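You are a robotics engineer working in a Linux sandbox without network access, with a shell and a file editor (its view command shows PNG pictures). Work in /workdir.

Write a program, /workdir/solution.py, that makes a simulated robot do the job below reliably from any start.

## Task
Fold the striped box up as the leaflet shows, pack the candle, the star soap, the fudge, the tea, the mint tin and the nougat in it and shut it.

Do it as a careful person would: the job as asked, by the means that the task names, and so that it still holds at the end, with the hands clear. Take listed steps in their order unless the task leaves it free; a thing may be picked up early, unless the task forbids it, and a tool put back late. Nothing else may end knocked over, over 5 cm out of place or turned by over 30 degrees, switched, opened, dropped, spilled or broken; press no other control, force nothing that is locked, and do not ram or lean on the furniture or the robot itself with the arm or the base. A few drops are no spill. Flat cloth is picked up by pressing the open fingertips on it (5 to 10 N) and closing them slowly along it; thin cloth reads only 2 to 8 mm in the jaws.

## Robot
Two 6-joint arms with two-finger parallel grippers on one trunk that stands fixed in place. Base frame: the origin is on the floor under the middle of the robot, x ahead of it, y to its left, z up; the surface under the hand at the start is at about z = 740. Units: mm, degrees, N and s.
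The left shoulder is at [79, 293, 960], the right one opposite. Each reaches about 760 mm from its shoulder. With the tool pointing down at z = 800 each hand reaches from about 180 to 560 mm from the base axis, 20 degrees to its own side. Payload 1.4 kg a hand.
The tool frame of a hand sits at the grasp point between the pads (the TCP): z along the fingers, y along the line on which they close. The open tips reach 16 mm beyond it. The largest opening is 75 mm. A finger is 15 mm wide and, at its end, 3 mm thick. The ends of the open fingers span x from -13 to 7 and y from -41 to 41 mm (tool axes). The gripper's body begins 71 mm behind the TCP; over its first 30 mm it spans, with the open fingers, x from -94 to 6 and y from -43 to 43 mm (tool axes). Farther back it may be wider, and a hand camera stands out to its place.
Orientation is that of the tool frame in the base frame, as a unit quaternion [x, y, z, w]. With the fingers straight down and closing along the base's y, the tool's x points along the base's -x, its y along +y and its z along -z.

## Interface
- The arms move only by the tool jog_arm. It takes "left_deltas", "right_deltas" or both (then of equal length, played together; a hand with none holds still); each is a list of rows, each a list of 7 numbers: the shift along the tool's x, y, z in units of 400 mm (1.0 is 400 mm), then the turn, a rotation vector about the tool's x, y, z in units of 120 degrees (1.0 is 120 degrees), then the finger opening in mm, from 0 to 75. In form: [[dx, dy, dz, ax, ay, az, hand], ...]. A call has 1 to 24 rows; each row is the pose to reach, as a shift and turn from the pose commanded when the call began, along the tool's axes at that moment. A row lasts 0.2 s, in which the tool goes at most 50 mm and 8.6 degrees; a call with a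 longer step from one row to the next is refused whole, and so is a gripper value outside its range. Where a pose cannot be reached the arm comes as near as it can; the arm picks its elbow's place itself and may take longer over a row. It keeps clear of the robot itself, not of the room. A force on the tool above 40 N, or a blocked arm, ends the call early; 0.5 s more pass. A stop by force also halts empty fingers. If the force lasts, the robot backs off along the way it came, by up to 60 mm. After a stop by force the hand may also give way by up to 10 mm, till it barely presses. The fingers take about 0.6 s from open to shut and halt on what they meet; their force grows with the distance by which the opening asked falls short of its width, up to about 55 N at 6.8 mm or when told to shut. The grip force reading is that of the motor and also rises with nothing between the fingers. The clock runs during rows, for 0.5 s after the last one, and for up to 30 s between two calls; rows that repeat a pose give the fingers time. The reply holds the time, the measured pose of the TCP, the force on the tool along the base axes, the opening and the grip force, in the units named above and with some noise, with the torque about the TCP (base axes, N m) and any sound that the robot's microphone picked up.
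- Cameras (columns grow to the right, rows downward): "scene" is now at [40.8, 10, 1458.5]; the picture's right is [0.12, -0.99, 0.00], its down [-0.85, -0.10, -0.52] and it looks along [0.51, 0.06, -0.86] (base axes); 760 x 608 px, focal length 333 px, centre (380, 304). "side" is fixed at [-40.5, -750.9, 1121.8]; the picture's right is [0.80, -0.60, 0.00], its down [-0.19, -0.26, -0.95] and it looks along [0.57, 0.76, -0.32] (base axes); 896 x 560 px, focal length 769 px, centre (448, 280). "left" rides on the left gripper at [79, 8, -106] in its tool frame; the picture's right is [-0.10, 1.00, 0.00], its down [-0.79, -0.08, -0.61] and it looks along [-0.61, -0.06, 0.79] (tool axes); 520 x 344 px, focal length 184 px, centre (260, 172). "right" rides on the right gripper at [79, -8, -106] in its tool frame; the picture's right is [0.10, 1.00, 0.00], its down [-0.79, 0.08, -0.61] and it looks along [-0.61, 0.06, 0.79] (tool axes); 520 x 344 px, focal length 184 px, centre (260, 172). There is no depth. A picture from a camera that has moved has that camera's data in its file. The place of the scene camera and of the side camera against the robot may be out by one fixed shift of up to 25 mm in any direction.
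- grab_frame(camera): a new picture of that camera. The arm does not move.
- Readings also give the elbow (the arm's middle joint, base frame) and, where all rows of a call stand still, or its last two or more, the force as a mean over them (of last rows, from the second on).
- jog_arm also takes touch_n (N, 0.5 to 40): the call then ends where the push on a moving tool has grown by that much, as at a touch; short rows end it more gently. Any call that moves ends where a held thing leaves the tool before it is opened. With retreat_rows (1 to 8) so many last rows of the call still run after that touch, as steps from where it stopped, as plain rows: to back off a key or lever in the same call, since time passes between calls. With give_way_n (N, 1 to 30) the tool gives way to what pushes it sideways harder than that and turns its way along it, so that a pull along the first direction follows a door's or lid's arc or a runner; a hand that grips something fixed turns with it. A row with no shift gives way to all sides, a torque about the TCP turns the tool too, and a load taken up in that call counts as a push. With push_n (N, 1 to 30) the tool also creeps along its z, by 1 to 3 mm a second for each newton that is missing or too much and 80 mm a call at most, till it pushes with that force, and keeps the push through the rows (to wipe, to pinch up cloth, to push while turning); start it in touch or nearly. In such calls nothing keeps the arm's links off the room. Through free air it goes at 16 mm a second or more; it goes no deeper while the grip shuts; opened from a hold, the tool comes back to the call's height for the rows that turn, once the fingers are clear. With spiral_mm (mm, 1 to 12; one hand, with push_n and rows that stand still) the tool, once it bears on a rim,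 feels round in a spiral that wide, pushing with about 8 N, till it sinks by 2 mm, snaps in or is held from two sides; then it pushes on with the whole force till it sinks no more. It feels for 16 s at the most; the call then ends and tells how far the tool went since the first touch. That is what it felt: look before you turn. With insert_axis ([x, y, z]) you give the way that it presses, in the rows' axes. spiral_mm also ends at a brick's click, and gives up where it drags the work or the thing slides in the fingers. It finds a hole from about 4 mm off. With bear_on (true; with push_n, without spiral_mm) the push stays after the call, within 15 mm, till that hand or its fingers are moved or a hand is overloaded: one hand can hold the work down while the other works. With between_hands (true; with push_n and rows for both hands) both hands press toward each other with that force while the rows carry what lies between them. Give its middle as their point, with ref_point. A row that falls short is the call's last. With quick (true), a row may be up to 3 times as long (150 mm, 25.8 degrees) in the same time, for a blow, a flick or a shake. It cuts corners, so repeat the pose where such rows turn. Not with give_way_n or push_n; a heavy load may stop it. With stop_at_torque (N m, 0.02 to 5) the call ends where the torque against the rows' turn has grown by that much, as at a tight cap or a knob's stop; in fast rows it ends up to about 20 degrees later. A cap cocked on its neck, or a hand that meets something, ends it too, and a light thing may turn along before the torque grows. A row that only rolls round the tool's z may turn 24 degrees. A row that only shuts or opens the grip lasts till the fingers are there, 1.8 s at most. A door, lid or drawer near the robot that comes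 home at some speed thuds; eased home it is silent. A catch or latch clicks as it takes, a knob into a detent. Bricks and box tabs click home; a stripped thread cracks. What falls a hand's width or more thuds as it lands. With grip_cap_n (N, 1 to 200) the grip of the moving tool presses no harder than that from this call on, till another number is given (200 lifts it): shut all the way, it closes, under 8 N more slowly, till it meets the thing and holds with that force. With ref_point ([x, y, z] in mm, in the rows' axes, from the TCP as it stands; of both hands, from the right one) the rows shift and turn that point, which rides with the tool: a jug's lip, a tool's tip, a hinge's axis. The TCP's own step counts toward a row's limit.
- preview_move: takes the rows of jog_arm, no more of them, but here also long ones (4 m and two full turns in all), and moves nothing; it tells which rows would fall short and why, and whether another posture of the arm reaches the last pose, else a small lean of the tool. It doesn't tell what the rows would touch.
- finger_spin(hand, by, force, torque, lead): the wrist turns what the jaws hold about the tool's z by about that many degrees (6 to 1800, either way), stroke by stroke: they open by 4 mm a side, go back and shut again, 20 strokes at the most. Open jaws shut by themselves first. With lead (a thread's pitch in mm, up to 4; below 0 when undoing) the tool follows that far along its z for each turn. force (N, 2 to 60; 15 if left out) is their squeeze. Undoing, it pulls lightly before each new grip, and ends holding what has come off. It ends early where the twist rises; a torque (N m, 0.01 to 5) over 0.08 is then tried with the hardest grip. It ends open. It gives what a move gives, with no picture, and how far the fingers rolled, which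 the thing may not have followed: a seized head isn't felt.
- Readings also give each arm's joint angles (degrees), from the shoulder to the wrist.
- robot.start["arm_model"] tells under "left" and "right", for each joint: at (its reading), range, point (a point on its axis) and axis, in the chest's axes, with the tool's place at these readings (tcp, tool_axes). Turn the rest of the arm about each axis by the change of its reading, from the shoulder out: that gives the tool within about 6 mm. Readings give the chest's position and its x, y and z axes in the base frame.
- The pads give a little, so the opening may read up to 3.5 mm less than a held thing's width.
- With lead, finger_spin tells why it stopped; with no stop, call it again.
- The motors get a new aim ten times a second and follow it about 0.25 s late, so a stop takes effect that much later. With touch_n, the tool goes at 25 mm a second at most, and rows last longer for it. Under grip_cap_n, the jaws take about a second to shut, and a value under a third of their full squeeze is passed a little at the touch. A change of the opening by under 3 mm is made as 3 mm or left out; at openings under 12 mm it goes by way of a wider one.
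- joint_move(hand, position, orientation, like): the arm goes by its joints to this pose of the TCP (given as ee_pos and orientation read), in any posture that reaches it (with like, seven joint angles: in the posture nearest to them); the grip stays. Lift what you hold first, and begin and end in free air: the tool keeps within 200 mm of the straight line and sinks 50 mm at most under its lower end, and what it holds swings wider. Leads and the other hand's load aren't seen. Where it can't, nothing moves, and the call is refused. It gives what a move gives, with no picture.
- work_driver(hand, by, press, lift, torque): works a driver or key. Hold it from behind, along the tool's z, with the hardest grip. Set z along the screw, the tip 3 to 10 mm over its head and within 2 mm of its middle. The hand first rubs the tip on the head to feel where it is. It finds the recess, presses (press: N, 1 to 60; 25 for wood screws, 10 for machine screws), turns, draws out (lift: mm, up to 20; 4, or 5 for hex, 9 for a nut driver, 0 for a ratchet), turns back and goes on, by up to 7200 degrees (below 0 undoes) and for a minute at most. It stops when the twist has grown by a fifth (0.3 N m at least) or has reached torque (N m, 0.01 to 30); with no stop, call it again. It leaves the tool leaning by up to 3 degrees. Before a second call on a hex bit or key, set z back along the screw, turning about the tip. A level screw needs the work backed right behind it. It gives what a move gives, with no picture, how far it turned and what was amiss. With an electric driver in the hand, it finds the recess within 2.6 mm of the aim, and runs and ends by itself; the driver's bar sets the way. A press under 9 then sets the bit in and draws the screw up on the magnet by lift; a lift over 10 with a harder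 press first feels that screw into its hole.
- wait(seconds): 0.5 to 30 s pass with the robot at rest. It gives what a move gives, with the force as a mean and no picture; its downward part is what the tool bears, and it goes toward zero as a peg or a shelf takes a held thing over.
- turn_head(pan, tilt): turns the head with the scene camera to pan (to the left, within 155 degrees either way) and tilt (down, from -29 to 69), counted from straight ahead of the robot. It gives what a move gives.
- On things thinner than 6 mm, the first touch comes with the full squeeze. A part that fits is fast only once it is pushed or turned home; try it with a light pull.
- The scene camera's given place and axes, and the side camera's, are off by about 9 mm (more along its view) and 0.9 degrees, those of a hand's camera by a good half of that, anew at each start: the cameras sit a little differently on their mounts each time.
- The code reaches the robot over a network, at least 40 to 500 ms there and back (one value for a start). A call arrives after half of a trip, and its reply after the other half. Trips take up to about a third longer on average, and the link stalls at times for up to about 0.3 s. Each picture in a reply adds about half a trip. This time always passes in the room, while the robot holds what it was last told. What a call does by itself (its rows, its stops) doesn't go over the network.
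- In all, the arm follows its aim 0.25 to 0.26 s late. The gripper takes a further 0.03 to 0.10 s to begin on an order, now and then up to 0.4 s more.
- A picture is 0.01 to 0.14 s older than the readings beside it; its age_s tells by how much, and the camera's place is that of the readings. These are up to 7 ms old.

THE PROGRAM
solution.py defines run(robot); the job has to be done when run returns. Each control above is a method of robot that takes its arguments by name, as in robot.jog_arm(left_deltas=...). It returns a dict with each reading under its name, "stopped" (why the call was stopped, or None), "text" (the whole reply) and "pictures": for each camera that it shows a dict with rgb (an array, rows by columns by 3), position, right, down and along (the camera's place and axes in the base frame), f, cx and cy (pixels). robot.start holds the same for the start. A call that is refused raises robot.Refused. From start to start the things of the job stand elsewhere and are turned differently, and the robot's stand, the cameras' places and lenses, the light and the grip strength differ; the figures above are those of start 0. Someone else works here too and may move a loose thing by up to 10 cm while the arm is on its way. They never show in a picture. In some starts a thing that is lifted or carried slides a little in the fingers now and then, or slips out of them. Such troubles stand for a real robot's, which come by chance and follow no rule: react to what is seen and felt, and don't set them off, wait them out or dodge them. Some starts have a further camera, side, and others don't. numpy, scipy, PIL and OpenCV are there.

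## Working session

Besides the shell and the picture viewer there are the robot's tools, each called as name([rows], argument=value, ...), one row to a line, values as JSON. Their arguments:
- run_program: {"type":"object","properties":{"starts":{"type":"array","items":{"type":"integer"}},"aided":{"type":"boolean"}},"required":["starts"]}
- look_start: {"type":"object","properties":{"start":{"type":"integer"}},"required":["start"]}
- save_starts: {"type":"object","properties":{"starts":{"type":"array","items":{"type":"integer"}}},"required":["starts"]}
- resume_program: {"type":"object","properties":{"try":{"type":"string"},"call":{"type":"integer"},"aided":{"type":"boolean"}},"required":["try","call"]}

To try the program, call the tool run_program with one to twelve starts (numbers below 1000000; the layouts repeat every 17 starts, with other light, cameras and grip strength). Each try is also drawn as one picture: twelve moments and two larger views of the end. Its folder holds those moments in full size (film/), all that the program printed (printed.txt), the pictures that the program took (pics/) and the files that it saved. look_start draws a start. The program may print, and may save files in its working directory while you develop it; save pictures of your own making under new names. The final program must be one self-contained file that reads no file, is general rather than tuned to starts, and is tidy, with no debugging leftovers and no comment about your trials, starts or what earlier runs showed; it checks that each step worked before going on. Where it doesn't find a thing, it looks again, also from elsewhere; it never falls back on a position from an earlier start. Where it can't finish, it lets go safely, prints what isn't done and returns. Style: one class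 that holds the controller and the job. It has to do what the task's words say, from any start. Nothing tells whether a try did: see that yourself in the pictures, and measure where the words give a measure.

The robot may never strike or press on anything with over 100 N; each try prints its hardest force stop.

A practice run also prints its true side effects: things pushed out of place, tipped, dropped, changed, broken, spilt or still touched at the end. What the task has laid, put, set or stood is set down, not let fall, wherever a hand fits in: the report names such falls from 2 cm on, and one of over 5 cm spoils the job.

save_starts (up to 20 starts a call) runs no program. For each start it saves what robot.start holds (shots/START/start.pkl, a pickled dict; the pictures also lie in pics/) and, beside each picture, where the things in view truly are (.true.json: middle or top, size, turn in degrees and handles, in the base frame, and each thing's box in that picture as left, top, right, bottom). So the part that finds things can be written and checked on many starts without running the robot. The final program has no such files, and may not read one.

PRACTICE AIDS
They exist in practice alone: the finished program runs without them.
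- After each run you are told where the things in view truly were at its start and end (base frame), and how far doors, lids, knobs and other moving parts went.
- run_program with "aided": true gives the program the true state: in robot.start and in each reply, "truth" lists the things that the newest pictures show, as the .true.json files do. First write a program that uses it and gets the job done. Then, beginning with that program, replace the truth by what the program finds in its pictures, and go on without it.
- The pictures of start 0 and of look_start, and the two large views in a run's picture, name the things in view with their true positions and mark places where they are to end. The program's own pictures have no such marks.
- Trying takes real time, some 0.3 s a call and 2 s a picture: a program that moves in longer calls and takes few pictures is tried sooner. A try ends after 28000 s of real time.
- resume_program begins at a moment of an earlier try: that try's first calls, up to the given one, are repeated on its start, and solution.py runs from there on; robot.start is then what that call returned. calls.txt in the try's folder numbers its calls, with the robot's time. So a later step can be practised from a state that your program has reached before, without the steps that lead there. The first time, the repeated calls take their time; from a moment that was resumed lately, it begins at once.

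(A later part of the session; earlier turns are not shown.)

run_program(starts=[0,2,4,5,6,7,8,9,13,15], aided=true)

```text
start 0: the program ran to its end; ended at 560 s after 148 calls; force stops 0; side effects: none; picture: runs/071_start0/film.png
truly, at the start (base frame, mm): striped box middle [513.0, -133.0, 741.0], turned 169.0 degrees; candle middle [398.0, 156.0, 760.0], turned 40.0 degrees; striped box inside top [513.0, -134.0, 742.0], turned 169.0 degrees; star soap middle [454.0, 198.0, 758.0], turned 27.0 degrees; fudge middle [445.0, 91.0, 760.0], turned 123.0 degrees; tea middle [501.0, 131.0, 760.0], turned 42.0 degrees; mint tin middle [491.0, 26.0, 760.0], turned 24.0 degrees; nougat middle [548.0, 66.0, 760.0], turned 130.0 degrees; striped box right side middle [398.0, -111.0, 741.0], turned to 0.0 degrees (shut 90.0, open 0.0); striped box right front ear middle [417.0, -16.0, 741.0], turned to -0.0 degrees (shut 90.0, open 0.0); treats board middle [473.0, 111.0, 746.0], turned 36.0 degrees; striped box right back ear middle [381.0, -204.0, 741.0], turned to 0.0 degrees (shut 90.0, open 0.0); striped box front wall middle [532.0, -39.0, 741.0], turned to -0.0 degrees (shut 90.0, open 0.0); striped box wall top middle [537.0, -11.0, 741.0], turned to -0.0 degrees (shut 90.0, open 0.0); striped box back wall middle [495.0, -227.0, 741.0], turned to 0.0 degrees (shut 90.0, open 0.0); striped box right lid wing middle [372.0, -300.0, 741.0], turned to 0.0 degrees (shut 90.0, open 0.0)
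truly, at the end (base frame, mm): striped box middle [360.0, -372.0, 741.0], turned 155.0 degrees; candle middle [345.0, -45.0, 760.0], turned 20.0 degrees; striped box inside top [360.0, -374.0, 742.0], turned 155.0 degrees; star soap middle [411.0, -25.0, 758.0], turned 6.0 degrees; fudge middle [368.0, -122.0, 760.0], turned 105.0 degrees; tea middle [433.0, -103.0, 760.0], turned 22.0 degrees; mint tin middle [391.0, -201.0, 760.0], turned 5.0 degrees; nougat middle [456.0, -180.0, 760.0], turned 111.0 degrees; striped box lid middle [280.0, -542.0, 741.0], turned to -0.1 degrees (shut 90.0, open 0.0); striped box right lid wing middle [182.0, -500.0, 741.0], turned to 0.1 degrees (shut 90.0, open 0.0); striped box lid flap middle [243.0, -622.0, 741.0], turned to 0.1 degrees (shut 90.0, open 0.0); striped box back wall middle [319.0, -459.0, 741.0], turned to 0.1 degrees (shut 90.0, open 0.0); striped box right back ear middle [214.0, -409.0, 741.0], turned to 0.4 degrees (shut 90.0, open 0.0); striped box left lid wing middle [376.0, -591.0, 741.0], turned to 0.1 degrees (shut 90.0, open 0.0); striped box left back ear middle [426.0, -508.0, 741.0], turned to 0.5 degrees (shut 90.0, open 0.0); striped box right side middle [254.0, -323.0, 741.0], turned to 0.7 degrees (shut 90.0, open 0.0)
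truly, parts that move: striped box right side turns from 90 (shut) to 0 (open) degrees: 0 at the start, 0 to 0.7 on the way, 0.7 at the end; striped box right front ear turns from 90 (shut) to 0 (open) degrees: -0 at the start, -0 to 0.4 on the way, 0.2 at the end; striped box right back ear turns from 90 (shut) to 0 (open) degrees: 0 at the start, 0 to 0.5 on the way, 0.4 at the end; striped box front wall turns from 90 (shut) to 0 (open) degrees: -0 at the start, -0 to -0 on the way, -0 at the end; striped box wall top turns from 90 (shut) to 0 (open) degrees: -0 at the start, -0 to -0 on the way, 0 at the end; striped box back wall turns from 90 (shut) to 0 (open) degrees: 0 at the start, 0 to 0.2 on the way, 0.1 at the end; striped box right lid wing turns from 90 (shut) to 0 (open) degrees: 0 at the start, 0 to 0.1 on the way, 0.1 at the end; striped box lid flap turns from 90 (shut) to 0 (open) degrees: -0 at the start, -0 to 0.1 on the way, 0.1 at the end

start 2: the program ran to its end; ended at 1333 s after 640 calls; force stops 0; side effects: treats board was pushed out of place; picture: runs/071_start2/film.png
truly, at the start (base frame, mm): striped box middle [506.0, -108.0, 741.0], turned 166.0 degrees; candle middle [463.0, 82.0, 761.0], turned 158.0 degrees; striped box inside top [506.0, -109.0, 742.0], turned 166.0 degrees; star soap middle [399.0, 111.0, 760.0], turned 145.0 degrees; fudge middle [498.0, 154.0, 760.0], turned -119.0 degrees; tea middle [435.0, 184.0, 760.0], turned 160.0 degrees; mint tin middle [533.0, 225.0, 759.0], turned 142.0 degrees; nougat middle [470.0, 256.0, 758.0], turned -112.0 degrees; striped box right side middle [393.0, -80.0, 741.0], turned to 0.0 degrees (shut 90.0, open 0.0); striped box right back ear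 middle [370.0, -172.0, 741.0], turned to 0.0 degrees (shut 90.0, open 0.0); striped box right front ear middle [416.0, 14.0, 741.0], turned to 0.1 degrees (shut 90.0, open 0.0); striped box right lid wing middle [356.0, -267.0, 741.0], turned to 0.0 degrees (shut 90.0, open 0.0); striped box back wall middle [483.0, -201.0, 741.0], turned to 0.0 degrees (shut 90.0, open 0.0); striped box front wall middle [530.0, -15.0, 741.0], turned to -0.1 degrees (shut 90.0, open 0.0); treats board middle [467.0, 169.0, 746.0], turned 154.0 degrees; striped box wall top middle [536.0, 13.0, 741.0], turned to -0.0 degrees (shut 90.0, open 0.0)
truly, at the end (base frame, mm): striped box middle [348.0, 54.0, 741.0], turned 154.0 degrees; candle middle [378.0, 9.0, 752.0], turned 91.0 degrees; striped box inside top [348.0, 53.0, 742.0], turned 154.0 degrees; star soap middle [294.0, 31.0, 751.0], turned 83.0 degrees; fudge middle [336.0, 21.0, 751.0], turned -115.0 degrees; tea middle [399.0, 52.0, 752.0], turned 68.0 degrees; mint tin middle [324.0, 90.0, 751.0], turned 57.0 degrees; nougat middle [362.0, 74.0, 751.0], turned -117.0 degrees; striped box right front ear middle [323.0, 142.0, 767.0], turned to 89.6 degrees (shut 90.0, open 0.0); striped box wall top middle [378.0, 114.0, 793.0], turned to 90.8 degrees (shut 90.0, open 0.0); striped box right side middle [266.0, 95.0, 767.0], turned to 89.3 degrees (shut 90.0, open 0.0); striped box front wall middle [379.0, 116.0, 767.0], turned to 89.5 degrees (shut 90.0, open 0.0); striped box inner wall middle [377.0, 112.0, 767.0], turned to 88.4 degrees (shut 90.0, open 0.0); treats board middle [483.0, 253.0, 744.0], turned 147.0 degrees; striped box left front ear middle [434.0, 87.0, 767.0], turned to 89.6 degrees (shut 90.0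, open 0.0); striped box right back ear middle [260.0, 20.0, 767.0], turned to 84.6 degrees (shut 90.0, open 0.0)
truly, parts that move: striped box right side turns from 90 (shut) to 0 (open) degrees: 0 at the start, 0 to 148.7 on the way, 89.3 at the end; striped box right back ear turns from 90 (shut) to 0 (open) degrees: 0 at the start, -17.8 to 152.9 on the way, 84.6 at the end; striped box right front ear turns from 90 (shut) to 0 (open) degrees: 0.1 at the start, -17.5 to 152.7 on the way, 89.6 at the end; striped box right lid wing turns from 90 (shut) to 0 (open) degrees: 0 at the start, 0 to 154.2 on the way, 86 at the end; striped box back wall turns from 90 (shut) to 0 (open) degrees: 0 at the start, -1.4 to 90.5 on the way, 7.8 at the end; striped box front wall turns from 90 (shut) to 0 (open) degrees: -0.1 at the start, -1.8 to 90.5 on the way, 89.5 at the end; striped box wall top turns from 90 (shut) to 0 (open) degrees: -0 at the start, -0.4 to 97.1 on the way, 90.8 at the end; striped box lid flap turns from 90 (shut) to 0 (open) degrees: -0 at the start, -8 to 135.2 on the way, 59.8 at the end

start 4: the program ran to its end; ended at 1386 s after 675 calls; force stops 0; side effects: none; picture: runs/071_start4/film.png
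truly, at the start (base frame, mm): striped box middle [337.0, -166.0, 741.0], turned -174.0 degrees; candle middle [334.0, 123.0, 759.0], turned 177.0 degrees; striped box inside top [337.0, -167.0, 742.0], turned -174.0 degrees; star soap middle [264.0, 130.0, 758.0], turned 164.0 degrees; fudge middle [344.0, 203.0, 758.0], turned -100.0 degrees; tea middle [274.0, 211.0, 759.0], turned 179.0 degrees; mint tin middle [353.0, 282.0, 758.0], turned 161.0 degrees; nougat middle [284.0, 291.0, 758.0], turned -93.0 degrees; striped box inner wall middle [320.0, -15.0, 741.0], turned to -0.0 degrees (shut 90.0, open 0.0); striped box wall top middle [323.0, -42.0, 741.0], turned to -0.0 degrees (shut 90.0, open 0.0); striped box front wall middle [326.0, -71.0, 741.0], turned to -0.0 degrees (shut 90.0, open 0.0); striped box right front ear middle [210.0, -82.0, 741.0], turned to -0.0 degrees (shut 90.0, open 0.0); striped box left front ear middle [442.0, -57.0, 741.0], turned to -0.0 degrees (shut 90.0, open 0.0); striped box right side middle [220.0, -178.0, 741.0], turned to -0.0 degrees (shut 90.0, open 0.0); treats board middle [309.0, 207.0, 744.0], turned 173.0 degrees; striped box left side middle [453.0, -153.0, 741.0], turned to -0.0 degrees (shut 90.0, open 0.0)
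truly, at the end (base frame, mm): striped box middle [411.0, -88.0, 741.0], turned 161.0 degrees; candle middle [452.0, -125.0, 752.0], turned 137.0 degrees; striped box inside top [410.0, -89.0, 742.0], turned 161.0 degrees; star soap middle [378.0, -108.0, 751.0], turned 159.0 degrees; fudge middle [416.0, -118.0, 755.0], turned -117.0 degrees; tea middle [478.0, -81.0, 752.0], turned 161.0 degrees; mint tin middle [401.0, -52.0, 751.0], turned 85.0 degrees; nougat middle [440.0, -67.0, 751.0], turned -109.0 degrees; treats board middle [314.0, 205.0, 744.0], turned 172.0 degrees; striped box right front ear middle [373.0, -4.0, 767.0], turned to 89.6 degrees (shut 90.0, open 0.0); striped box wall top middle [432.0, -24.0, 793.0], turned to 91.9 degrees (shut 90.0, open 0.0); striped box front wall middle [433.0, -22.0, 767.0], turned to 89.5 degrees (shut 90.0, open 0.0); striped box right side middle [324.0, -59.0, 767.0], turned to 89.4 degrees (shut 90.0, open 0.0); striped box right lid wing middle [327.0, -61.0, 770.0], turned to 88.0 degrees (shut 90.0, open 0.0); striped box inner wall middle [431.0, -27.0, 767.0], turned to 87.3 degrees (shut 90.0, open 0.0); striped box lid flap middle [431.0, -29.0, 765.0], turned to 87.7 degrees (shut 90.0, open 0.0)
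truly, parts that move: striped box inner wall turns from 90 (shut) to 0 (open) degrees: -0 at the start, -0.1 to 136.4 on the way, 87.3 at the end; striped box wall top turns from 90 (shut) to 0 (open) degrees: -0 at the start, -0.1 to 96.8 on the way, 91.9 at the end; striped box front wall turns from 90 (shut) to 0 (open) degrees: -0 at the start, -1.3 to 90.6 on the way, 89.5 at the end; striped box right front ear turns from 90 (shut) to 0 (open) degrees: -0 at the start, -17.6 to 152.1 on the way, 89.6 at the end; striped box left front ear turns from 90 (shut) to 0 (open) degrees: -0 at the start, -19.1 to 152.5 on the way, 89.6 at the end; striped box right side turns from 90 (shut) to 0 (open) degrees: -0 at the start, -0 to 148.8 on the way, 89.4 at the end; striped box left side turns from 90 (shut) to 0 (open) degrees: -0 at the start, -0 to 149.3 on the way, 89.4 at the end; striped box lid flap turns from 90 (shut) to 0 (open) degrees: 0 at the start, -9.8 to 136.5 on the way, 87.7 at the end

start 5: the program ran to its end; ended at 1313 s after 637 calls; force stops 0; side effects: none; picture: runs/071_start5/film.png
truly, at the start (base frame, mm): striped box middle [468.0, -316.0, 741.0], turned -153.0 degrees; candle middle [493.0, 128.0, 759.0], turned 71.0 degrees; striped box inside top [468.0, -317.0, 742.0], turned -153.0 degrees; star soap middle [518.0, 194.0, 758.0], turned 58.0 degrees; fudge middle [567.0, 98.0, 758.0], turned 154.0 degrees; tea middle [594.0, 162.0, 759.0], turned 73.0 degrees; mint tin middle [641.0, 67.0, 758.0], turned 55.0 degrees; nougat middle [668.0, 131.0, 758.0], turned 161.0 degrees; striped box inner wall middle [398.0, -181.0, 741.0], turned to 0.0 degrees (shut 90.0, open 0.0); striped box wall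 top middle [411.0, -206.0, 741.0], turned to -0.0 degrees (shut 90.0, open 0.0); striped box front wall middle [424.0, -231.0, 741.0], turned to -0.0 degrees (shut 90.0, open 0.0); striped box right front ear middle [320.0, -284.0, 741.0], turned to -0.0 degrees (shut 90.0, open 0.0); striped box left front ear middle [528.0, -177.0, 741.0], turned to -0.0 degrees (shut 90.0, open 0.0); treats board middle [581.0, 130.0, 744.0], turned 67.0 degrees; striped box right side middle [364.0, -370.0, 741.0], turned to -0.0 degrees (shut 90.0, open 0.0); striped box left side middle [572.0, -263.0, 741.0], turned to -0.0 degrees (shut 90.0, open 0.0)
truly, at the end (base frame, mm): striped box middle [417.0, -21.0, 741.0], turned 172.0 degrees; candle middle [456.0, -54.0, 752.0], turned 20.0 degrees; striped box inside top [417.0, -22.0, 742.0], turned 172.0 degrees; star soap middle [368.0, -42.0, 751.0], turned 26.0 degrees; fudge middle [412.0, -53.0, 751.0], turned 82.0 degrees; tea middle [463.0, -4.0, 752.0], turned -7.0 degrees; mint tin middle [377.0, 3.0, 751.0], turned -8.0 degrees; nougat middle [422.0, 1.0, 751.0], turned 82.0 degrees; striped box right front ear middle [366.0, 55.0, 767.0], turned to 89.6 degrees (shut 90.0, open 0.0); striped box wall top middle [427.0, 46.0, 793.0], turned to 87.0 degrees (shut 90.0, open 0.0); striped box front wall middle [427.0, 48.0, 767.0], turned to 89.5 degrees (shut 90.0, open 0.0); striped box inner wall middle [427.0, 43.0, 768.0], turned to 92.2 degrees (shut 90.0, open 0.0); striped box lid flap middle [426.0, 41.0, 765.0], turned to 88.1 degrees (shut 90.0, open 0.0); striped box right lid wing middle [330.0, -9.0, 770.0], turned to 88.0 degrees (shut 90.0, open 0.0); striped box right side middle [327.0, -8.0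, 767.0], turned to 89.4 degrees (shut 90.0, open 0.0); striped box lid middle [417.0, -24.0, 790.0], turned to 92.2 degrees (shut 90.0, open 0.0)
truly, parts that move: striped box inner wall turns from 90 (shut) to 0 (open) degrees: 0 at the start, -0.1 to 126.3 on the way, 92.2 at the end; striped box wall top turns from 90 (shut) to 0 (open) degrees: -0 at the start, -0.1 to 91.6 on the way, 87 at the end; striped box front wall turns from 90 (shut) to 0 (open) degrees: -0 at the start, -0.9 to 90.5 on the way, 89.5 at the end; striped box right front ear turns from 90 (shut) to 0 (open) degrees: -0 at the start, -6.1 to 152.4 on the way, 89.6 at the end; striped box left front ear turns from 90 (shut) to 0 (open) degrees: -0 at the start, -15.5 to 152.6 on the way, 89.6 at the end; striped box right side turns from 90 (shut) to 0 (open) degrees: -0 at the start, -0 to 142.8 on the way, 89.4 at the end; striped box left side turns from 90 (shut) to 0 (open) degrees: -0 at the start, -0 to 148.2 on the way, 89.3 at the end; striped box right back ear turns from 90 (shut) to 0 (open) degrees: 0 at the start, -7.3 to 152.6 on the way, 89.8 at the end

start 6: the program ran to its end; ended at 937 s after 509 calls; force stops 0; side effects: none; picture: runs/071_start6/film.png
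truly, at the start (base frame, mm): striped box middle [351.0, -184.0, 741.0], turned -153.0 degrees; candle middle [536.0, 56.0, 759.0], turned -154.0 degrees; striped box inside top [351.0, -185.0, 742.0], turned -153.0 degrees; star soap middle [471.0, 28.0, 758.0], turned -167.0 degrees; fudge middle [505.0, 130.0, 758.0], turned -71.0 degrees; tea middle [441.0, 104.0, 759.0], turned -152.0 degrees; mint tin middle [475.0, 204.0, 758.0], turned -170.0 degrees; nougat middle [410.0, 178.0, 758.0], turned -64.0 degrees; striped box wall top middle [294.0, -73.0, 741.0], turned to -0.0 degrees (shut 90.0, open 0.0); striped box inner wall middle [281.0, -49.0, 741.0], turned to -0.0 degrees (shut 90.0, open 0.0); striped box front wall middle [307.0, -99.0, 741.0], turned to -0.0 degrees (shut 90.0, open 0.0); striped box right front ear middle [203.0, -152.0, 741.0], turned to -0.0 degrees (shut 90.0, open 0.0); treats board middle [473.0, 117.0, 744.0], turned -158.0 degrees; striped box right side middle [247.0, -238.0, 741.0], turned to 0.0 degrees (shut 90.0, open 0.0); striped box left front ear middle [410.0, -44.0, 741.0], turned to -0.0 degrees (shut 90.0, open 0.0); striped box left side middle [455.0, -130.0, 741.0], turned to -0.0 degrees (shut 90.0, open 0.0)
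truly, at the end (base frame, mm): striped box middle [346.0, -205.0, 741.0], turned 166.0 degrees; candle middle [536.0, 56.0, 759.0], turned -154.0 degrees; striped box inside top [346.0, -206.0, 742.0], turned 166.0 degrees; star soap middle [471.0, 28.0, 758.0], turned -167.0 degrees; fudge middle [505.0, 130.0, 758.0], turned -71.0 degrees; tea middle [441.0, 104.0, 759.0], turned -152.0 degrees; mint tin middle [475.0, 204.0, 758.0], turned -170.0 degrees; nougat middle [410.0, 178.0, 758.0], turned -64.0 degrees; striped box lid flap middle [281.0, -473.0, 741.0], turned to 0.1 degrees (shut 90.0, open 0.0); striped box lid middle [301.0, -387.0, 741.0], turned to -0.0 degrees (shut 90.0, open 0.0); striped box right lid wing middle [196.0, -365.0, 741.0], turned to 0.7 degrees (shut 90.0, open 0.0); striped box left lid wing middle [405.0, -416.0, 741.0], turned to 0.1 degrees (shut 90.0, open 0.0); striped box right back ear middle [232.0, -275.0, 767.0], turned to -5.8 degrees (shut 90.0, open 0.0); striped box left back ear middle [412.0, -319.0, 767.0], turned to -0.7 degrees (shut 90.0, open 0.0); striped box back wall middle [323.0, -298.0, 741.0], turned to 0.0 degrees (shut 90.0, open 0.0); treats board middle [473.0, 117.0, 744.0], turned -158.0 degrees
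truly, parts that move: striped box wall top turns from 90 (shut) to 0 (open) degrees: -0 at the start, -0.7 to 97.2 on the way, 94.9 at the end; striped box inner wall turns from 90 (shut) to 0 (open) degrees: -0 at the start, -0 to 127.9 on the way, 84.3 at the end; striped box front wall turns from 90 (shut) to 0 (open) degrees: -0 at the start, -0.7 to 92 on the way, 89.5 at the end; striped box right front ear turns from 90 (shut) to 0 (open) degrees: -0 at the start, -19.4 to 152.1 on the way, 89.6 at the end; striped box right side turns from 90 (shut) to 0 (open) degrees: 0 at the start, 0 to 149.4 on the way, 89.7 at the end; striped box left front ear turns from 90 (shut) to 0 (open) degrees: -0 at the start, -8.4 to 146.2 on the way, 89.6 at the end; striped box left side turns from 90 (shut) to 0 (open) degrees: -0 at the start, -0 to 144.8 on the way, 89.7 at the end; striped box right lid wing turns from 90 (shut) to 0 (open) degrees: 0 at the start, 0 to 1.1 on the way, 0.7 at the end

start 7: the program ran to its end; ended at 1163 s after 645 calls; force stops 1, the hardest at 40 N; side effects: none; picture: runs/071_start7/film.png
truly, at the start (base frame, mm): striped box middle [445.0, -248.0, 741.0], turned 142.0 degrees; candle middle [501.0, 60.0, 759.0], turned -128.0 degrees; striped box inside top [444.0, -249.0, 742.0], turned 142.0 degrees; star soap middle [456.0, 6.0, 758.0], turned -141.0 degrees; fudge middle [441.0, 113.0, 758.0], turned -45.0 degrees; tea middle [395.0, 61.0, 759.0], turned -126.0 degrees; mint tin middle [382.0, 166.0, 758.0], turned -144.0 degrees; nougat middle [335.0, 114.0, 758.0], turned -38.0 degrees; striped box right side middle [352.0, -176.0, 741.0], turned to 0.0 degrees (shut 90.0, open 0.0);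 striped box right front ear middle [412.0, -100.0, 741.0], turned to -0.0 degrees (shut 90.0, open 0.0); striped box right back ear middle [295.0, -252.0, 741.0], turned to 0.0 degrees (shut 90.0, open 0.0); striped box front wall middle [503.0, -172.0, 741.0], turned to -0.0 degrees (shut 90.0, open 0.0); striped box wall top middle [521.0, -150.0, 741.0], turned to -0.0 degrees (shut 90.0, open 0.0); treats board middle [418.0, 87.0, 744.0], turned -132.0 degrees; striped box back wall middle [386.0, -324.0, 741.0], turned to -0.0 degrees (shut 90.0, open 0.0); striped box inner wall middle [538.0, -128.0, 741.0], turned to -0.0 degrees (shut 90.0, open 0.0)
truly, at the end (base frame, mm): striped box middle [387.0, -178.0, 741.0], turned 158.0 degrees; candle middle [501.0, 60.0, 759.0], turned -128.0 degrees; striped box inside top [386.0, -179.0, 742.0], turned 158.0 degrees; star soap middle [456.0, 6.0, 758.0], turned -141.0 degrees; fudge middle [441.0, 113.0, 758.0], turned -45.0 degrees; tea middle [395.0, 61.0, 759.0], turned -126.0 degrees; mint tin middle [382.0, 166.0, 758.0], turned -144.0 degrees; nougat middle [335.0, 114.0, 758.0], turned -38.0 degrees; striped box inner wall middle [416.0, -106.0, 796.0], turned to 75.8 degrees (shut 90.0, open 0.0); striped box left front ear middle [473.0, -138.0, 769.0], turned to 84.7 degrees (shut 90.0, open 0.0); striped box wall top middle [425.0, -84.0, 784.0], turned to 30.4 degrees (shut 90.0, open 0.0); striped box left side middle [473.0, -214.0, 767.0], turned to 84.7 degrees (shut 90.0, open 0.0); striped box front wall middle [419.0, -99.0, 762.0], turned to 52.1 degrees (shut 90.0, open 0.0); striped box right front ear middle [353.0, -88.0, 771.0], turned to 83.5 degrees (shut 90.0, open 0.0); striped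 box right side middle [299.0, -142.0, 767.0], turned to 82.1 degrees (shut 90.0, open 0.0); striped box left back ear middle [437.0, -302.0, 767.0], turned to -0.3 degrees (shut 90.0, open 0.0)
truly, parts that move: striped box right side turns from 90 (shut) to 0 (open) degrees: 0 at the start, 0 to 142.7 on the way, 82.1 at the end; striped box right front ear turns from 90 (shut) to 0 (open) degrees: -0 at the start, -8.2 to 150.9 on the way, 83.5 at the end; striped box right back ear turns from 90 (shut) to 0 (open) degrees: 0 at the start, -6.1 to 0.1 on the way, -0.6 at the end; striped box front wall turns from 90 (shut) to 0 (open) degrees: -0 at the start, -1.1 to 90.5 on the way, 52.1 at the end; striped box wall top turns from 90 (shut) to 0 (open) degrees: -0 at the start, -0.5 to 54.9 on the way, 30.4 at the end; striped box back wall turns from 90 (shut) to 0 (open) degrees: -0 at the start, -1.1 to 1.1 on the way, -0.5 at the end; striped box inner wall turns from 90 (shut) to 0 (open) degrees: -0 at the start, -0.1 to 127.9 on the way, 75.8 at the end; striped box right lid wing turns from 90 (shut) to 0 (open) degrees: 0 at the start, 0 to 0.9 on the way, 0.8 at the end

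start 8: the program ran to its end; ended at 1348 s after 580 calls; force stops 0; side effects: none; picture: runs/071_start8/film.png
truly, at the start (base frame, mm): striped box middle [539.0, -227.0, 741.0], turned 149.0 degrees; candle middle [500.0, 64.0, 759.0], turned -147.0 degrees; striped box inside top [539.0, -228.0, 742.0], turned 149.0 degrees; star soap middle [439.0, 28.0, 758.0], turned -160.0 degrees; fudge middle [462.0, 134.0, 758.0], turned -64.0 degrees; tea middle [400.0, 100.0, 759.0], turned -145.0 degrees; mint tin middle [423.0, 204.0, 758.0], turned -163.0 degrees; nougat middle [362.0, 171.0, 758.0], turned -57.0 degrees; treats board middle [431.0, 117.0, 744.0], turned -151.0 degrees; striped box right side middle [439.0, -167.0, 741.0], turned to -0.0 degrees (shut 90.0, open 0.0); striped box right back ear middle [390.0, -248.0, 741.0], turned to 0.0 degrees (shut 90.0, open 0.0); striped box right front ear middle [489.0, -84.0, 741.0], turned to -0.0 degrees (shut 90.0, open 0.0); striped box right lid wing middle [349.0, -336.0, 741.0], turned to 0.0 degrees (shut 90.0, open 0.0); striped box back wall middle [490.0, -309.0, 741.0], turned to -0.0 degrees (shut 90.0, open 0.0); striped box front wall middle [589.0, -145.0, 741.0], turned to -0.0 degrees (shut 90.0, open 0.0); striped box wall top middle [603.0, -121.0, 741.0], turned to -0.0 degrees (shut 90.0, open 0.0)
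truly, at the end (base frame, mm): striped box middle [390.0, -103.0, 741.0], turned 170.0 degrees; candle middle [427.0, -135.0, 752.0], turned 159.0 degrees; striped box inside top [390.0, -104.0, 742.0], turned 170.0 degrees; star soap middle [343.0, -120.0, 751.0], turned 168.0 degrees; fudge middle [386.0, -131.0, 751.0], turned -102.0 degrees; tea middle [439.0, -85.0, 752.0], turned 172.0 degrees; mint tin middle [353.0, -66.0, 751.0], turned 139.0 degrees; nougat middle [395.0, -73.0, 751.0], turned -100.0 degrees; treats board middle [431.0, 117.0, 744.0], turned -151.0 degrees; striped box right front ear middle [340.0, -26.0, 767.0], turned to 89.6 degrees (shut 90.0, open 0.0); striped box wall top middle [401.0, -36.0, 793.0], turned to 88.5 degrees (shut 90.0, open 0.0); striped box front wall middle [402.0, -34.0, 767.0], turned to 89.5 degrees (shut 90.0, open 0.0); striped box inner wall middle [401.0, -39.0, 768.0], turned to 90.7 degrees (shut 90.0, open 0.0); striped box lid flap middle [400.0, -42.0, 767.0], turned to 88.4 degrees (shut 90.0, open 0.0); striped box right lid wing middle [303.0, -89.0, 771.0], turned to 88.0 degrees (shut 90.0, open 0.0); striped box right side middle [300.0, -88.0, 767.0], turned to 89.4 degrees (shut 90.0, open 0.0)
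truly, parts that move: striped box right side turns from 90 (shut) to 0 (open) degrees: -0 at the start, -0 to 147.7 on the way, 89.4 at the end; striped box right back ear turns from 90 (shut) to 0 (open) degrees: 0 at the start, -14.8 to 152.6 on the way, 89.6 at the end; striped box right front ear turns from 90 (shut) to 0 (open) degrees: -0 at the start, -14.5 to 152.4 on the way, 89.6 at the end; striped box right lid wing turns from 90 (shut) to 0 (open) degrees: 0 at the start, -0.2 to 153.9 on the way, 88 at the end; striped box back wall turns from 90 (shut) to 0 (open) degrees: -0 at the start, -1.4 to 90.5 on the way, 89.8 at the end; striped box front wall turns from 90 (shut) to 0 (open) degrees: -0 at the start, -0.4 to 90.5 on the way, 89.5 at the end; striped box wall top turns from 90 (shut) to 0 (open) degrees: -0 at the start, -0.1 to 93.2 on the way, 88.5 at the end; striped box lid flap turns from 90 (shut) to 0 (open) degrees: 0 at the start, -8.6 to 138.1 on the way, 88.4 at the end

start 9: the program ran to its end; ended at 1163 s after 662 calls; force stops 0; side effects: none; picture: runs/071_start9/film.png
truly, at the start (base frame, mm): striped box middle [375.0, -199.0, 741.0], turned 161.0 degrees; candle middle [336.0, 97.0, 759.0], turned 101.0 degrees; striped box inside top [374.0, -200.0, 742.0], turned 161.0 degrees; star soap middle [325.0, 167.0, 758.0], turned 88.0 degrees; fudge middle [415.0, 107.0, 758.0], turned -176.0 degrees; tea middle [407.0, 176.0, 759.0], turned 103.0 degrees; mint tin middle [494.0, 116.0, 758.0], turned 85.0 degrees; nougat middle [486.0, 186.0, 758.0], turned -169.0 degrees; striped box right front ear middle [295.0, -71.0, 741.0], turned to -0.0 degrees (shut 90.0, open 0.0); striped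 box right side middle [264.0, -162.0, 741.0], turned to -0.0 degrees (shut 90.0, open 0.0); treats board middle [411.0, 141.0, 744.0], turned 97.0 degrees; striped box front wall middle [405.0, -109.0, 741.0], turned to -0.0 degrees (shut 90.0, open 0.0); striped box wall top middle [415.0, -82.0, 741.0], turned to -0.0 degrees (shut 90.0, open 0.0); striped box right back ear middle [234.0, -252.0, 741.0], turned to 0.0 degrees (shut 90.0, open 0.0); striped box inner wall middle [423.0, -55.0, 741.0], turned to 0.0 degrees (shut 90.0, open 0.0); striped box back wall middle [344.0, -290.0, 741.0], turned to -0.0 degrees (shut 90.0, open 0.0)
truly, at the end (base frame, mm): striped box middle [382.0, -196.0, 741.0], turned 170.0 degrees; candle middle [336.0, 97.0, 759.0], turned 101.0 degrees; striped box inside top [382.0, -198.0, 742.0], turned 170.0 degrees; star soap middle [325.0, 167.0, 758.0], turned 88.0 degrees; fudge middle [415.0, 107.0, 758.0], turned -176.0 degrees; tea middle [407.0, 176.0, 759.0], turned 103.0 degrees; mint tin middle [494.0, 116.0, 758.0], turned 85.0 degrees; nougat middle [486.0, 186.0, 758.0], turned -169.0 degrees; striped box wall top middle [394.0, -130.0, 793.0], turned to 95.2 degrees (shut 90.0, open 0.0); striped box right front ear middle [333.0, -120.0, 767.0], turned to 89.6 degrees (shut 90.0, open 0.0); striped box left front ear middle [454.0, -140.0, 767.0], turned to 89.6 degrees (shut 90.0, open 0.0); striped box inner wall middle [393.0, -133.0, 767.0], turned to 83.9 degrees (shut 90.0, open 0.0); striped box front wall middle [394.0, -128.0, 767.0], turned to 89.5 degrees (shut 90.0, open 0.0); striped box left side middle [472.0, -212.0, 767.0], turned to 89.8 degrees (shut 90.0, open 0.0); striped box right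 side middle [292.0, -181.0, 767.0], turned to 89.8 degrees (shut 90.0, open 0.0); striped box left back ear middle [456.0, -305.0, 767.0], turned to -0.4 degrees (shut 90.0, open 0.0)
truly, parts that move: striped box right front ear turns from 90 (shut) to 0 (open) degrees: -0 at the start, -10.6 to 153.1 on the way, 89.6 at the end; striped box right side turns from 90 (shut) to 0 (open) degrees: -0 at the start, -0 to 145.9 on the way, 89.8 at the end; striped box front wall turns from 90 (shut) to 0 (open) degrees: -0 at the start, -1.3 to 90.5 on the way, 89.5 at the end; striped box wall top turns from 90 (shut) to 0 (open) degrees: -0 at the start, -1.3 to 96.9 on the way, 95.2 at the end; striped box right back ear turns from 90 (shut) to 0 (open) degrees: 0 at the start, -10.9 to 0.3 on the way, -0.5 at the end; striped box inner wall turns from 90 (shut) to 0 (open) degrees: 0 at the start, -0.1 to 126.3 on the way, 83.9 at the end; striped box back wall turns from 90 (shut) to 0 (open) degrees: -0 at the start, -1.5 to 1.2 on the way, -0 at the end; striped box lid flap turns from 90 (shut) to 0 (open) degrees: 0 at the start, 0 to 0 on the way, 0 at the end

start 13: the program ran to its end; ended at 1212 s after 623 calls; force stops 1, the hardest at 40 N; side effects: none; picture: runs/071_start13/film.png
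truly, at the start (base frame, mm): striped box middle [333.0, -111.0, 741.0], turned 169.0 degrees; candle middle [284.0, 350.0, 759.0], turned -17.0 degrees; striped box inside top [333.0, -112.0, 742.0], turned 169.0 degrees; star soap middle [351.0, 327.0, 758.0], turned -30.0 degrees; fudge middle [256.0, 275.0, 758.0], turned 66.0 degrees; tea middle [321.0, 250.0, 759.0], turned -15.0 degrees; mint tin middle [227.0, 200.0, 758.0], turned -33.0 degrees; nougat middle [292.0, 175.0, 758.0], turned 73.0 degrees; striped box right front ear middle [238.0, 7.0, 741.0], turned to -0.0 degrees (shut 90.0, open 0.0); striped box wall top middle [358.0, 11.0, 741.0], turned to -0.0 degrees (shut 90.0, open 0.0); striped box front wall middle [352.0, -17.0, 741.0], turned to -0.0 degrees (shut 90.0, open 0.0); striped box inner wall middle [363.0, 38.0, 741.0], turned to -0.0 degrees (shut 90.0, open 0.0); treats board middle [288.0, 263.0, 744.0], turned -21.0 degrees; striped box right side middle [218.0, -88.0, 741.0], turned to -0.0 degrees (shut 90.0, open 0.0); striped box left front ear middle [467.0, -40.0, 741.0], turned to -0.0 degrees (shut 90.0, open 0.0); striped box right back ear middle [200.0, -181.0, 741.0], turned to 0.0 degrees (shut 90.0, open 0.0)
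truly, at the end (base frame, mm): striped box middle [373.0, -53.0, 741.0], turned 145.0 degrees; candle middle [284.0, 350.0, 759.0], turned -17.0 degrees; striped box inside top [372.0, -54.0, 742.0], turned 145.0 degrees; star soap middle [351.0, 327.0, 758.0], turned -30.0 degrees; fudge middle [256.0, 275.0, 758.0], turned 66.0 degrees; tea middle [321.0, 250.0, 759.0], turned -15.0 degrees; mint tin middle [227.0, 200.0, 758.0], turned -33.0 degrees; nougat middle [292.0, 175.0, 758.0], turned 73.0 degrees; striped box wall top middle [412.0, 3.0, 793.0], turned to 83.3 degrees (shut 90.0, open 0.0); striped box left front ear middle [462.0, -33.0, 767.0], turned to 89.6 degrees (shut 90.0, open 0.0); striped box left side middle [447.0, -105.0, 767.0], turned to 89.1 degrees (shut 90.0, open 0.0); striped box inner wall middle [410.0, 0.0, 768.0], turned to 95.9 degrees (shut 90.0, open 0.0); striped box front wall middle [413.0, 4.0, 767.0], turned to 89.5 degrees (shut 90.0, open 0.0); striped box right front ear middle [361.0, 38.0, 767.0], turned to 89.6 degrees (shut 90.0, open 0.0); striped box left back ear middle [393.0, -183.0, 767.0], turned to -0.7 degrees (shut 90.0, open 0.0); striped box right side middle [298.0, 0.0, 767.0], turned to 89.7 degrees (shut 90.0, open 0.0)
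truly, parts that move: striped box right front ear turns from 90 (shut) to 0 (open) degrees: -0 at the start, -18 to 150.8 on the way, 89.6 at the end; striped box wall top turns from 90 (shut) to 0 (open) degrees: -0 at the start, -0.5 to 96.4 on the way, 83.3 at the end; striped box front wall turns from 90 (shut) to 0 (open) degrees: -0 at the start, -0.5 to 90.5 on the way, 89.5 at the end; striped box inner wall turns from 90 (shut) to 0 (open) degrees: -0 at the start, -0.1 to 126.7 on the way, 95.9 at the end; striped box right side turns from 90 (shut) to 0 (open) degrees: -0 at the start, -0 to 149 on the way, 89.7 at the end; striped box left front ear turns from 90 (shut) to 0 (open) degrees: -0 at the start, -8.8 to 152.7 on the way, 89.6 at the end; striped box right back ear turns from 90 (shut) to 0 (open) degrees: 0 at the start, -18.3 to 0.3 on the way, -4.6 at the end; striped box lid flap turns from 90 (shut) to 0 (open) degrees: 0 at the start, 0 to 0.2 on the way, 0.2 at the end

start 15: the program ran to its end; ended at 956 s after 485 calls; force stops 2, the hardest at 40 N; side effects: none; picture: runs/071_start15/film.png
truly, at the start (base frame, mm): striped box middle [266.0, -249.0, 741.0], turned 173.0 degrees; candle middle [290.0, 169.0, 759.0], turned 19.0 degrees; striped box inside top [266.0, -250.0, 742.0], turned 173.0 degrees; star soap middle [358.0, 190.0, 758.0], turned 6.0 degrees; fudge middle [311.0, 92.0, 758.0], turned 102.0 degrees; tea middle [379.0, 110.0, 759.0], turned 21.0 degrees; mint tin middle [332.0, 15.0, 758.0], turned 3.0 degrees; nougat middle [400.0, 33.0, 758.0], turned 109.0 degrees; treats board middle [345.0, 101.0, 744.0], turned 15.0 degrees; striped box inner wall middle [284.0, -98.0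, 741.0], turned to -0.0 degrees (shut 90.0, open 0.0); striped box wall top middle [281.0, -126.0, 741.0], turned to -0.0 degrees (shut 90.0, open 0.0); striped box front wall middle [278.0, -154.0, 741.0], turned to -0.0 degrees (shut 90.0, open 0.0); striped box right front ear middle [162.0, -139.0, 741.0], turned to -0.0 degrees (shut 90.0, open 0.0); striped box left front ear middle [394.0, -167.0, 741.0], turned to -0.0 degrees (shut 90.0, open 0.0); striped box right side middle [150.0, -234.0, 741.0], turned to -0.0 degrees (shut 90.0, open 0.0); striped box left side middle [382.0, -263.0, 741.0], turned to -0.0 degrees (shut 90.0, open 0.0)
truly, at the end (base frame, mm): striped box middle [343.0, -236.0, 741.0], turned 146.0 degrees; candle middle [290.0, 169.0, 759.0], turned 19.0 degrees; striped box inside top [343.0, -237.0, 742.0], turned 146.0 degrees; star soap middle [358.0, 190.0, 758.0], turned 6.0 degrees; fudge middle [311.0, 92.0, 758.0], turned 102.0 degrees; tea middle [379.0, 110.0, 759.0], turned 21.0 degrees; mint tin middle [332.0, 15.0, 758.0], turned 3.0 degrees; nougat middle [400.0, 33.0, 758.0], turned 109.0 degrees; striped box right side middle [265.0, -182.0, 767.0], turned to 82.4 degrees (shut 90.0, open 0.0); striped box right back ear middle [212.0, -260.0, 766.0], turned to -0.6 degrees (shut 90.0, open 0.0); striped box back wall middle [289.0, -314.0, 741.0], turned to 0.0 degrees (shut 90.0, open 0.0); striped box right front ear middle [329.0, -141.0, 770.0], turned to 84.5 degrees (shut 90.0, open 0.0); striped box left side middle [420.0, -288.0, 767.0], turned to 85.4 degrees (shut 90.0, open 0.0); striped box left back ear middle [368.0, -367.0, 767.0], turned to -2.8 degrees (shut 90.0, open 0.0); striped box front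 wall middle [395.0, -160.0, 754.0], turned to 30.6 degrees (shut 90.0, open 0.0); striped box left front ear middle [436.0, -214.0, 769.0], turned to 84.5 degrees (shut 90.0, open 0.0)
truly, parts that move: striped box inner wall turns from 90 (shut) to 0 (open) degrees: -0 at the start, -0.8 to 85.3 on the way, 39.9 at the end; striped box wall top turns from 90 (shut) to 0 (open) degrees: -0 at the start, -2 to 14.5 on the way, -0.2 at the end; striped box front wall turns from 90 (shut) to 0 (open) degrees: -0 at the start, -0.3 to 66.4 on the way, 30.6 at the end; striped box right front ear turns from 90 (shut) to 0 (open) degrees: -0 at the start, -9.8 to 152.9 on the way, 84.5 at the end; striped box left front ear turns from 90 (shut) to 0 (open) degrees: -0 at the start, -16.1 to 152.8 on the way, 84.5 at the end; striped box right side turns from 90 (shut) to 0 (open) degrees: -0 at the start, -0 to 145.5 on the way, 82.4 at the end; striped box left side turns from 90 (shut) to 0 (open) degrees: -0 at the start, -0 to 148.3 on the way, 85.4 at the end; striped box lid flap turns from 90 (shut) to 0 (open) degrees: 0 at the start, 0 to 0.1 on the way, 0.1 at the end
```

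```bash
cd /workdir; dev/S 071 8 220
```

```text
== 071_start0 strokes 0 brings 1
91 190s TROUBLE there is no place for the box where the hands can work on it [360 -372 0 y155 t0]
110 289s TROUBLE there is no place for the box where the hands can work on it [360 -372 0 y155 t0]
129 414s TROUBLE there is no place for the box where the hands can work on it [360 -372 0 y155 t0]
148 559s TROUBLE there is no place for the box where the hands can work on it [360 -372 0 y155 t0]
148 559s | dev2 46, in run | dev2 55, in job | pack 150, in attempt | fold 275, in prepare_work | setup 397, in bring | setup 367, in route | core.Trouble: there is no place for the box where the hands can work on it
== 071_start13 strokes 14 brings 0
391 837s DONE raise the front wall nfe=84 top=2 front=30 inner=43 ns=84 ffe=86 nbe=-5 fs=82 [330 -126 0 y177 t0]
461 954s # ['right hand out of reach, approached as far as the arm can: row 2 (row 2: the arm would meet the other arm; short by 6.0 mm and 0.0 degrees)', 'the l
462 955s # ['the left forearm leant on something, up to 5 N']
463 956s # ['the left forearm leant on something, up to 4 N']
463 956s TROUBLE right hand out of reach, approached as far as the arm can: row 2 (row 2: the arm would meet the other arm; short by 6.0 mm and 0.0 degrees) nfe=90 top=91 front=90 inner=89 ns=89 ffe=90 nbe=-5 fs=89 [362 
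464 957s # ['right hand out of reach, approached as far as the arm can: row 2 (row 2: the arm would meet the other arm; short by 11.0 mm and 0.0 degrees)', 'the 
465 958s # ['the left forearm leant on something, up to 4 N']
466 958s # ['the left forearm leant on something, up to 4 N']
532 1068s # ['right hand out of reach, approached as far as the arm can: row 1 (row 1: the arm would meet the other arm; short by 7.0 mm and 1.0 degrees)']
== 071_start15 strokes 17 brings 0
216 477s # ['stopped in row 5 (right hand): the force on the tool passed its limit at 40 N (the readings are from after the stop); the commanded pose is now the 
227 490s # ['stopped in row 5 (right hand): the force on the tool passed its limit at 40 N (the readings are from after the stop); the commanded pose is now the 
427 856s DONE raise the front wall inner=40 front=33 nfe=85 ffe=85 ns=83 fs=84 fbe=-3 [322 -232 0 y165 t0]
441 889s # ["right hand out of reach, approached as far as the arm can: row 1 (row 1: the arm would meet the robot's body; short by 6.0 mm and 2.0 degrees)"]
443 891s TROUBLE right hand out of reach, approached as far as the arm can: row 1 (row 1: the arm would meet the robot's body; short by 6.0 mm and 2.0 degrees) inner=40 front=31 nfe=84 ffe=85 ns=82 fs=86 fbe=-3 [341 -240
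455 911s # ["right hand out of reach, approached as far as the arm can: row 2 (row 2: the arm would meet the robot's body; short by 13.0 mm and 4.0 degrees)"]
457 913s TROUBLE right hand out of reach, approached as far as the arm can: row 2 (row 2: the arm would meet the robot's body; short by 13.0 mm and 4.0 degrees) inner=40 front=31 nfe=84 ffe=85 ns=82 fs=85 fbe=-3 [342 -23
468 932s # ["right hand out of reach, approached as far as the arm can: row 2 (row 2: the arm would meet the robot's body; short by 18.0 mm and 5.0 degrees)"]
470 933s TROUBLE right hand out of reach, approached as far as the arm can: row 2 (row 2: the arm would meet the robot's body; short by 18.0 mm and 5.0 degrees) inner=40 front=31 nfe=84 ffe=85 ns=82 fs=85 fbe=-3 [343 -23
== 071_start2 strokes 13 brings 0
475 985s TROUBLE the left hand didn't get the card ns=90 nbe=84 nfe=90 nw=86 front=90 top=93 inner=86 ffe=90 fbe=84 fs=89 [422 -195 0 y144 t0]
599 1234s DONE pack the nougat ns=89 nbe=85 nfe=90 nw=86 back=20 front=90 top=91 flap=75 inner=88 fw=86 ffe=90 fbe=84 fs=89 [416 -67 0 y174 t0]
623 1282s TROUBLE the box wasn't found ns=89 nbe=89 nfe=90 nw=86 back=82 front=90 top=91 flap=64 lid=52 inner=88 fw=87 ffe=90 fbe=89 fs=89 [418 -44 0 y173 t0]
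628 1296s TROUBLE the box wasn't found ns=89 nbe=89 nfe=90 nw=86 back=64 front=90 top=91 flap=64 lid=55 inner=88 fw=86 ffe=90 fbe=89 fs=89 [408 48 0 y155 t0]
633 1311s TROUBLE the box is out of reach ns=89 nbe=87 nfe=90 nw=86 back=62 front=90 top=91 flap=64 lid=56 inner=88 fw=86 ffe=90 fbe=88 fs=89 [383 91 0 y147 t0]
640 1333s TROUBLE the box wasn't found ns=89 nbe=85 nfe=90 nw=86 back=8 front=90 top=91 flap=60 lid=93 inner=88 fw=86 ffe=90 fbe=87 fs=89 [348 54 0 y154 t0]
640 1333s | dev2 46, in run | dev2 55, in job | pack 150, in attempt | lid 109, in shut_lid | setup 254, in find_box | core.Trouble: the box wasn't found
== 071_start4 strokes 18 brings 0
675 1385s DONE shut the lid inner=87 top=92 front=90 nfe=90 ffe=90 ns=89 fs=89 flap=88 nw=88 lid=92 nbe=90 fw=88 back=90 fbe=90 [411 -88 0 y161 t0]
== 071_start5 strokes 15 brings 0
608 1260s TROUBLE the nougat isn't in the box inner=92 top=87 front=90 nfe=90 ffe=90 ns=89 fs=89 nbe=84 nw=87 back=21 fbe=84 flap=76 fw=86 [417 -25 0 y172 t0]
637 1312s DONE shut the lid inner=92 top=87 front=90 nfe=90 ffe=90 ns=89 fs=89 nbe=90 nw=88 back=90 lid=92 fbe=90 flap=88 fw=88 [417 -21 0 y172 t0]
== 071_start6 strokes 16 brings 0
376 758s DONE raise the front wall inner=42 front=32 nfe=84 ns=84 ffe=81 fs=83 nbe=-6 [349 -205 0 y167 t0]
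420 818s # ['stopped in row 3 (left hand): the arm was blocked (arm near the other arm); the commanded pose is now the measured one']
420 818s REFUSED joint_move it found no way there; nothing moved
420 818s REFUSED joint_move it found no way there; nothing moved
420 818s TROUBLE stopped in row 3 (left hand): the arm was blocked (arm near the other arm); the commanded pose is now the measured one top=97 inner=83 front=90 nfe=90 ns=90 ffe=90 fs=90 nbe=-6 [349 -205 1 y167 t0]
421 819s # ['right hand out of reach, approached as far as the arm can: row 1 (row 1: the arm would meet the other arm; short by 8.0 mm and 0.0 degrees)']
421 819s REFUSED joint_move it found no way there; nothing moved
421 819s REFUSED joint_move it found no way there; nothing moved
422 820s # ['right hand out of reach, approached as far as the arm can: row 1 (row 1: the arm would meet the other arm; short by 32.0 mm and 0.0 degrees)']
== 071_start7 strokes 14 brings 0
199 447s # ['stopped in row 5 (right hand): the force on the tool passed its limit at 40 N (the readings are from after the stop); the commanded pose is now the 
227 498s # ["right hand out of reach, approached as far as the arm can: row 11 (row 11: the arm would meet the robot's body; short by 1.0 mm and 3.0 degrees)"]
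229 499s TROUBLE right hand out of reach, approached as far as the arm can: row 11 (row 11: the arm would meet the robot's body; short by 1.0 mm and 3.0 degrees) ns=65 fs=62 [389 -262 0 y-176 t0]
230 500s # ["right hand out of reach, approached as far as the arm can: row 1 (row 1: the arm would meet the robot's body; short by 9.0 mm and 0.0 degrees)"]
233 502s # ["right hand out of reach, approached as far as the arm can: row 1 (row 1: the arm would meet the robot's body; short by 7.0 mm and 0.0 degrees)"]
386 777s DONE raise the front wall ns=81 nfe=83 front=31 inner=41 fs=83 ffe=85 [342 -217 0 y-177 t0]
450 882s # ['right hand out of reach, approached as far as the arm can: row 1 (row 1: the arm would meet the other arm; short by 7.0 mm and 1.0 degrees)']
452 883s TROUBLE right hand out of reach, approached as far as the arm can: row 1 (row 1: the arm would meet the other arm; short by 7.0 mm and 1.0 degrees) ns=88 nfe=90 front=90 top=54 inner=126 fs=88 ffe=90 [386 -202 1
453 884s # ['right hand out of reach, approached as far as the arm can: row 3 (row 3: the arm would meet the other arm; short by 9.0 mm and 0.0 degrees)']
== 071_start8 strokes 11 brings 0
114 359s TROUBLE the box is out of reach fs=54 [413 -225 0 y150 t0]
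580 1347s DONE shut the lid ns=89 nbe=90 nfe=90 nw=88 back=90 front=90 top=88 flap=88 lid=92 fw=88 fbe=90 inner=91 fs=89 ffe=90 [390 -103 0 y170 t0]
== 071_start9 strokes 14 brings 0
358 742s DONE raise the front wall nfe=85 ns=84 front=34 inner=40 fs=84 ffe=84 [362 -193 0 y-178 t0]
419 837s # ['stopped in row 4 (left hand): the arm was blocked (arm near the other arm); the commanded pose is now the measured one']
419 837s REFUSED joint_move it found no way there; nothing moved
419 837s REFUSED joint_move it found no way there; nothing moved
419 837s TROUBLE stopped in row 4 (left hand): the arm was blocked (arm near the other arm); the commanded pose is now the measured one nfe=90 ns=90 front=90 top=97 inner=84 fs=90 ffe=90 [392 -195 0 y172 t0]
420 838s # ['right hand out of reach, approached as far as the arm can: row 2 (row 2: the arm would meet the other arm; short by 8.0 mm and 0.0 degrees)']
423 841s # ['right hand out of reach, approached as far as the arm can: row 1 (row 1: the arm would meet the other arm; short by 28.0 mm and 0.0 degrees)']
494 943s # ['stopped in row 3 (left hand): the arm was blocked (hand on the other arm); the commanded pose is now the measured one']
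495 944s REFUSED joint_move it found no way there; nothing moved
```

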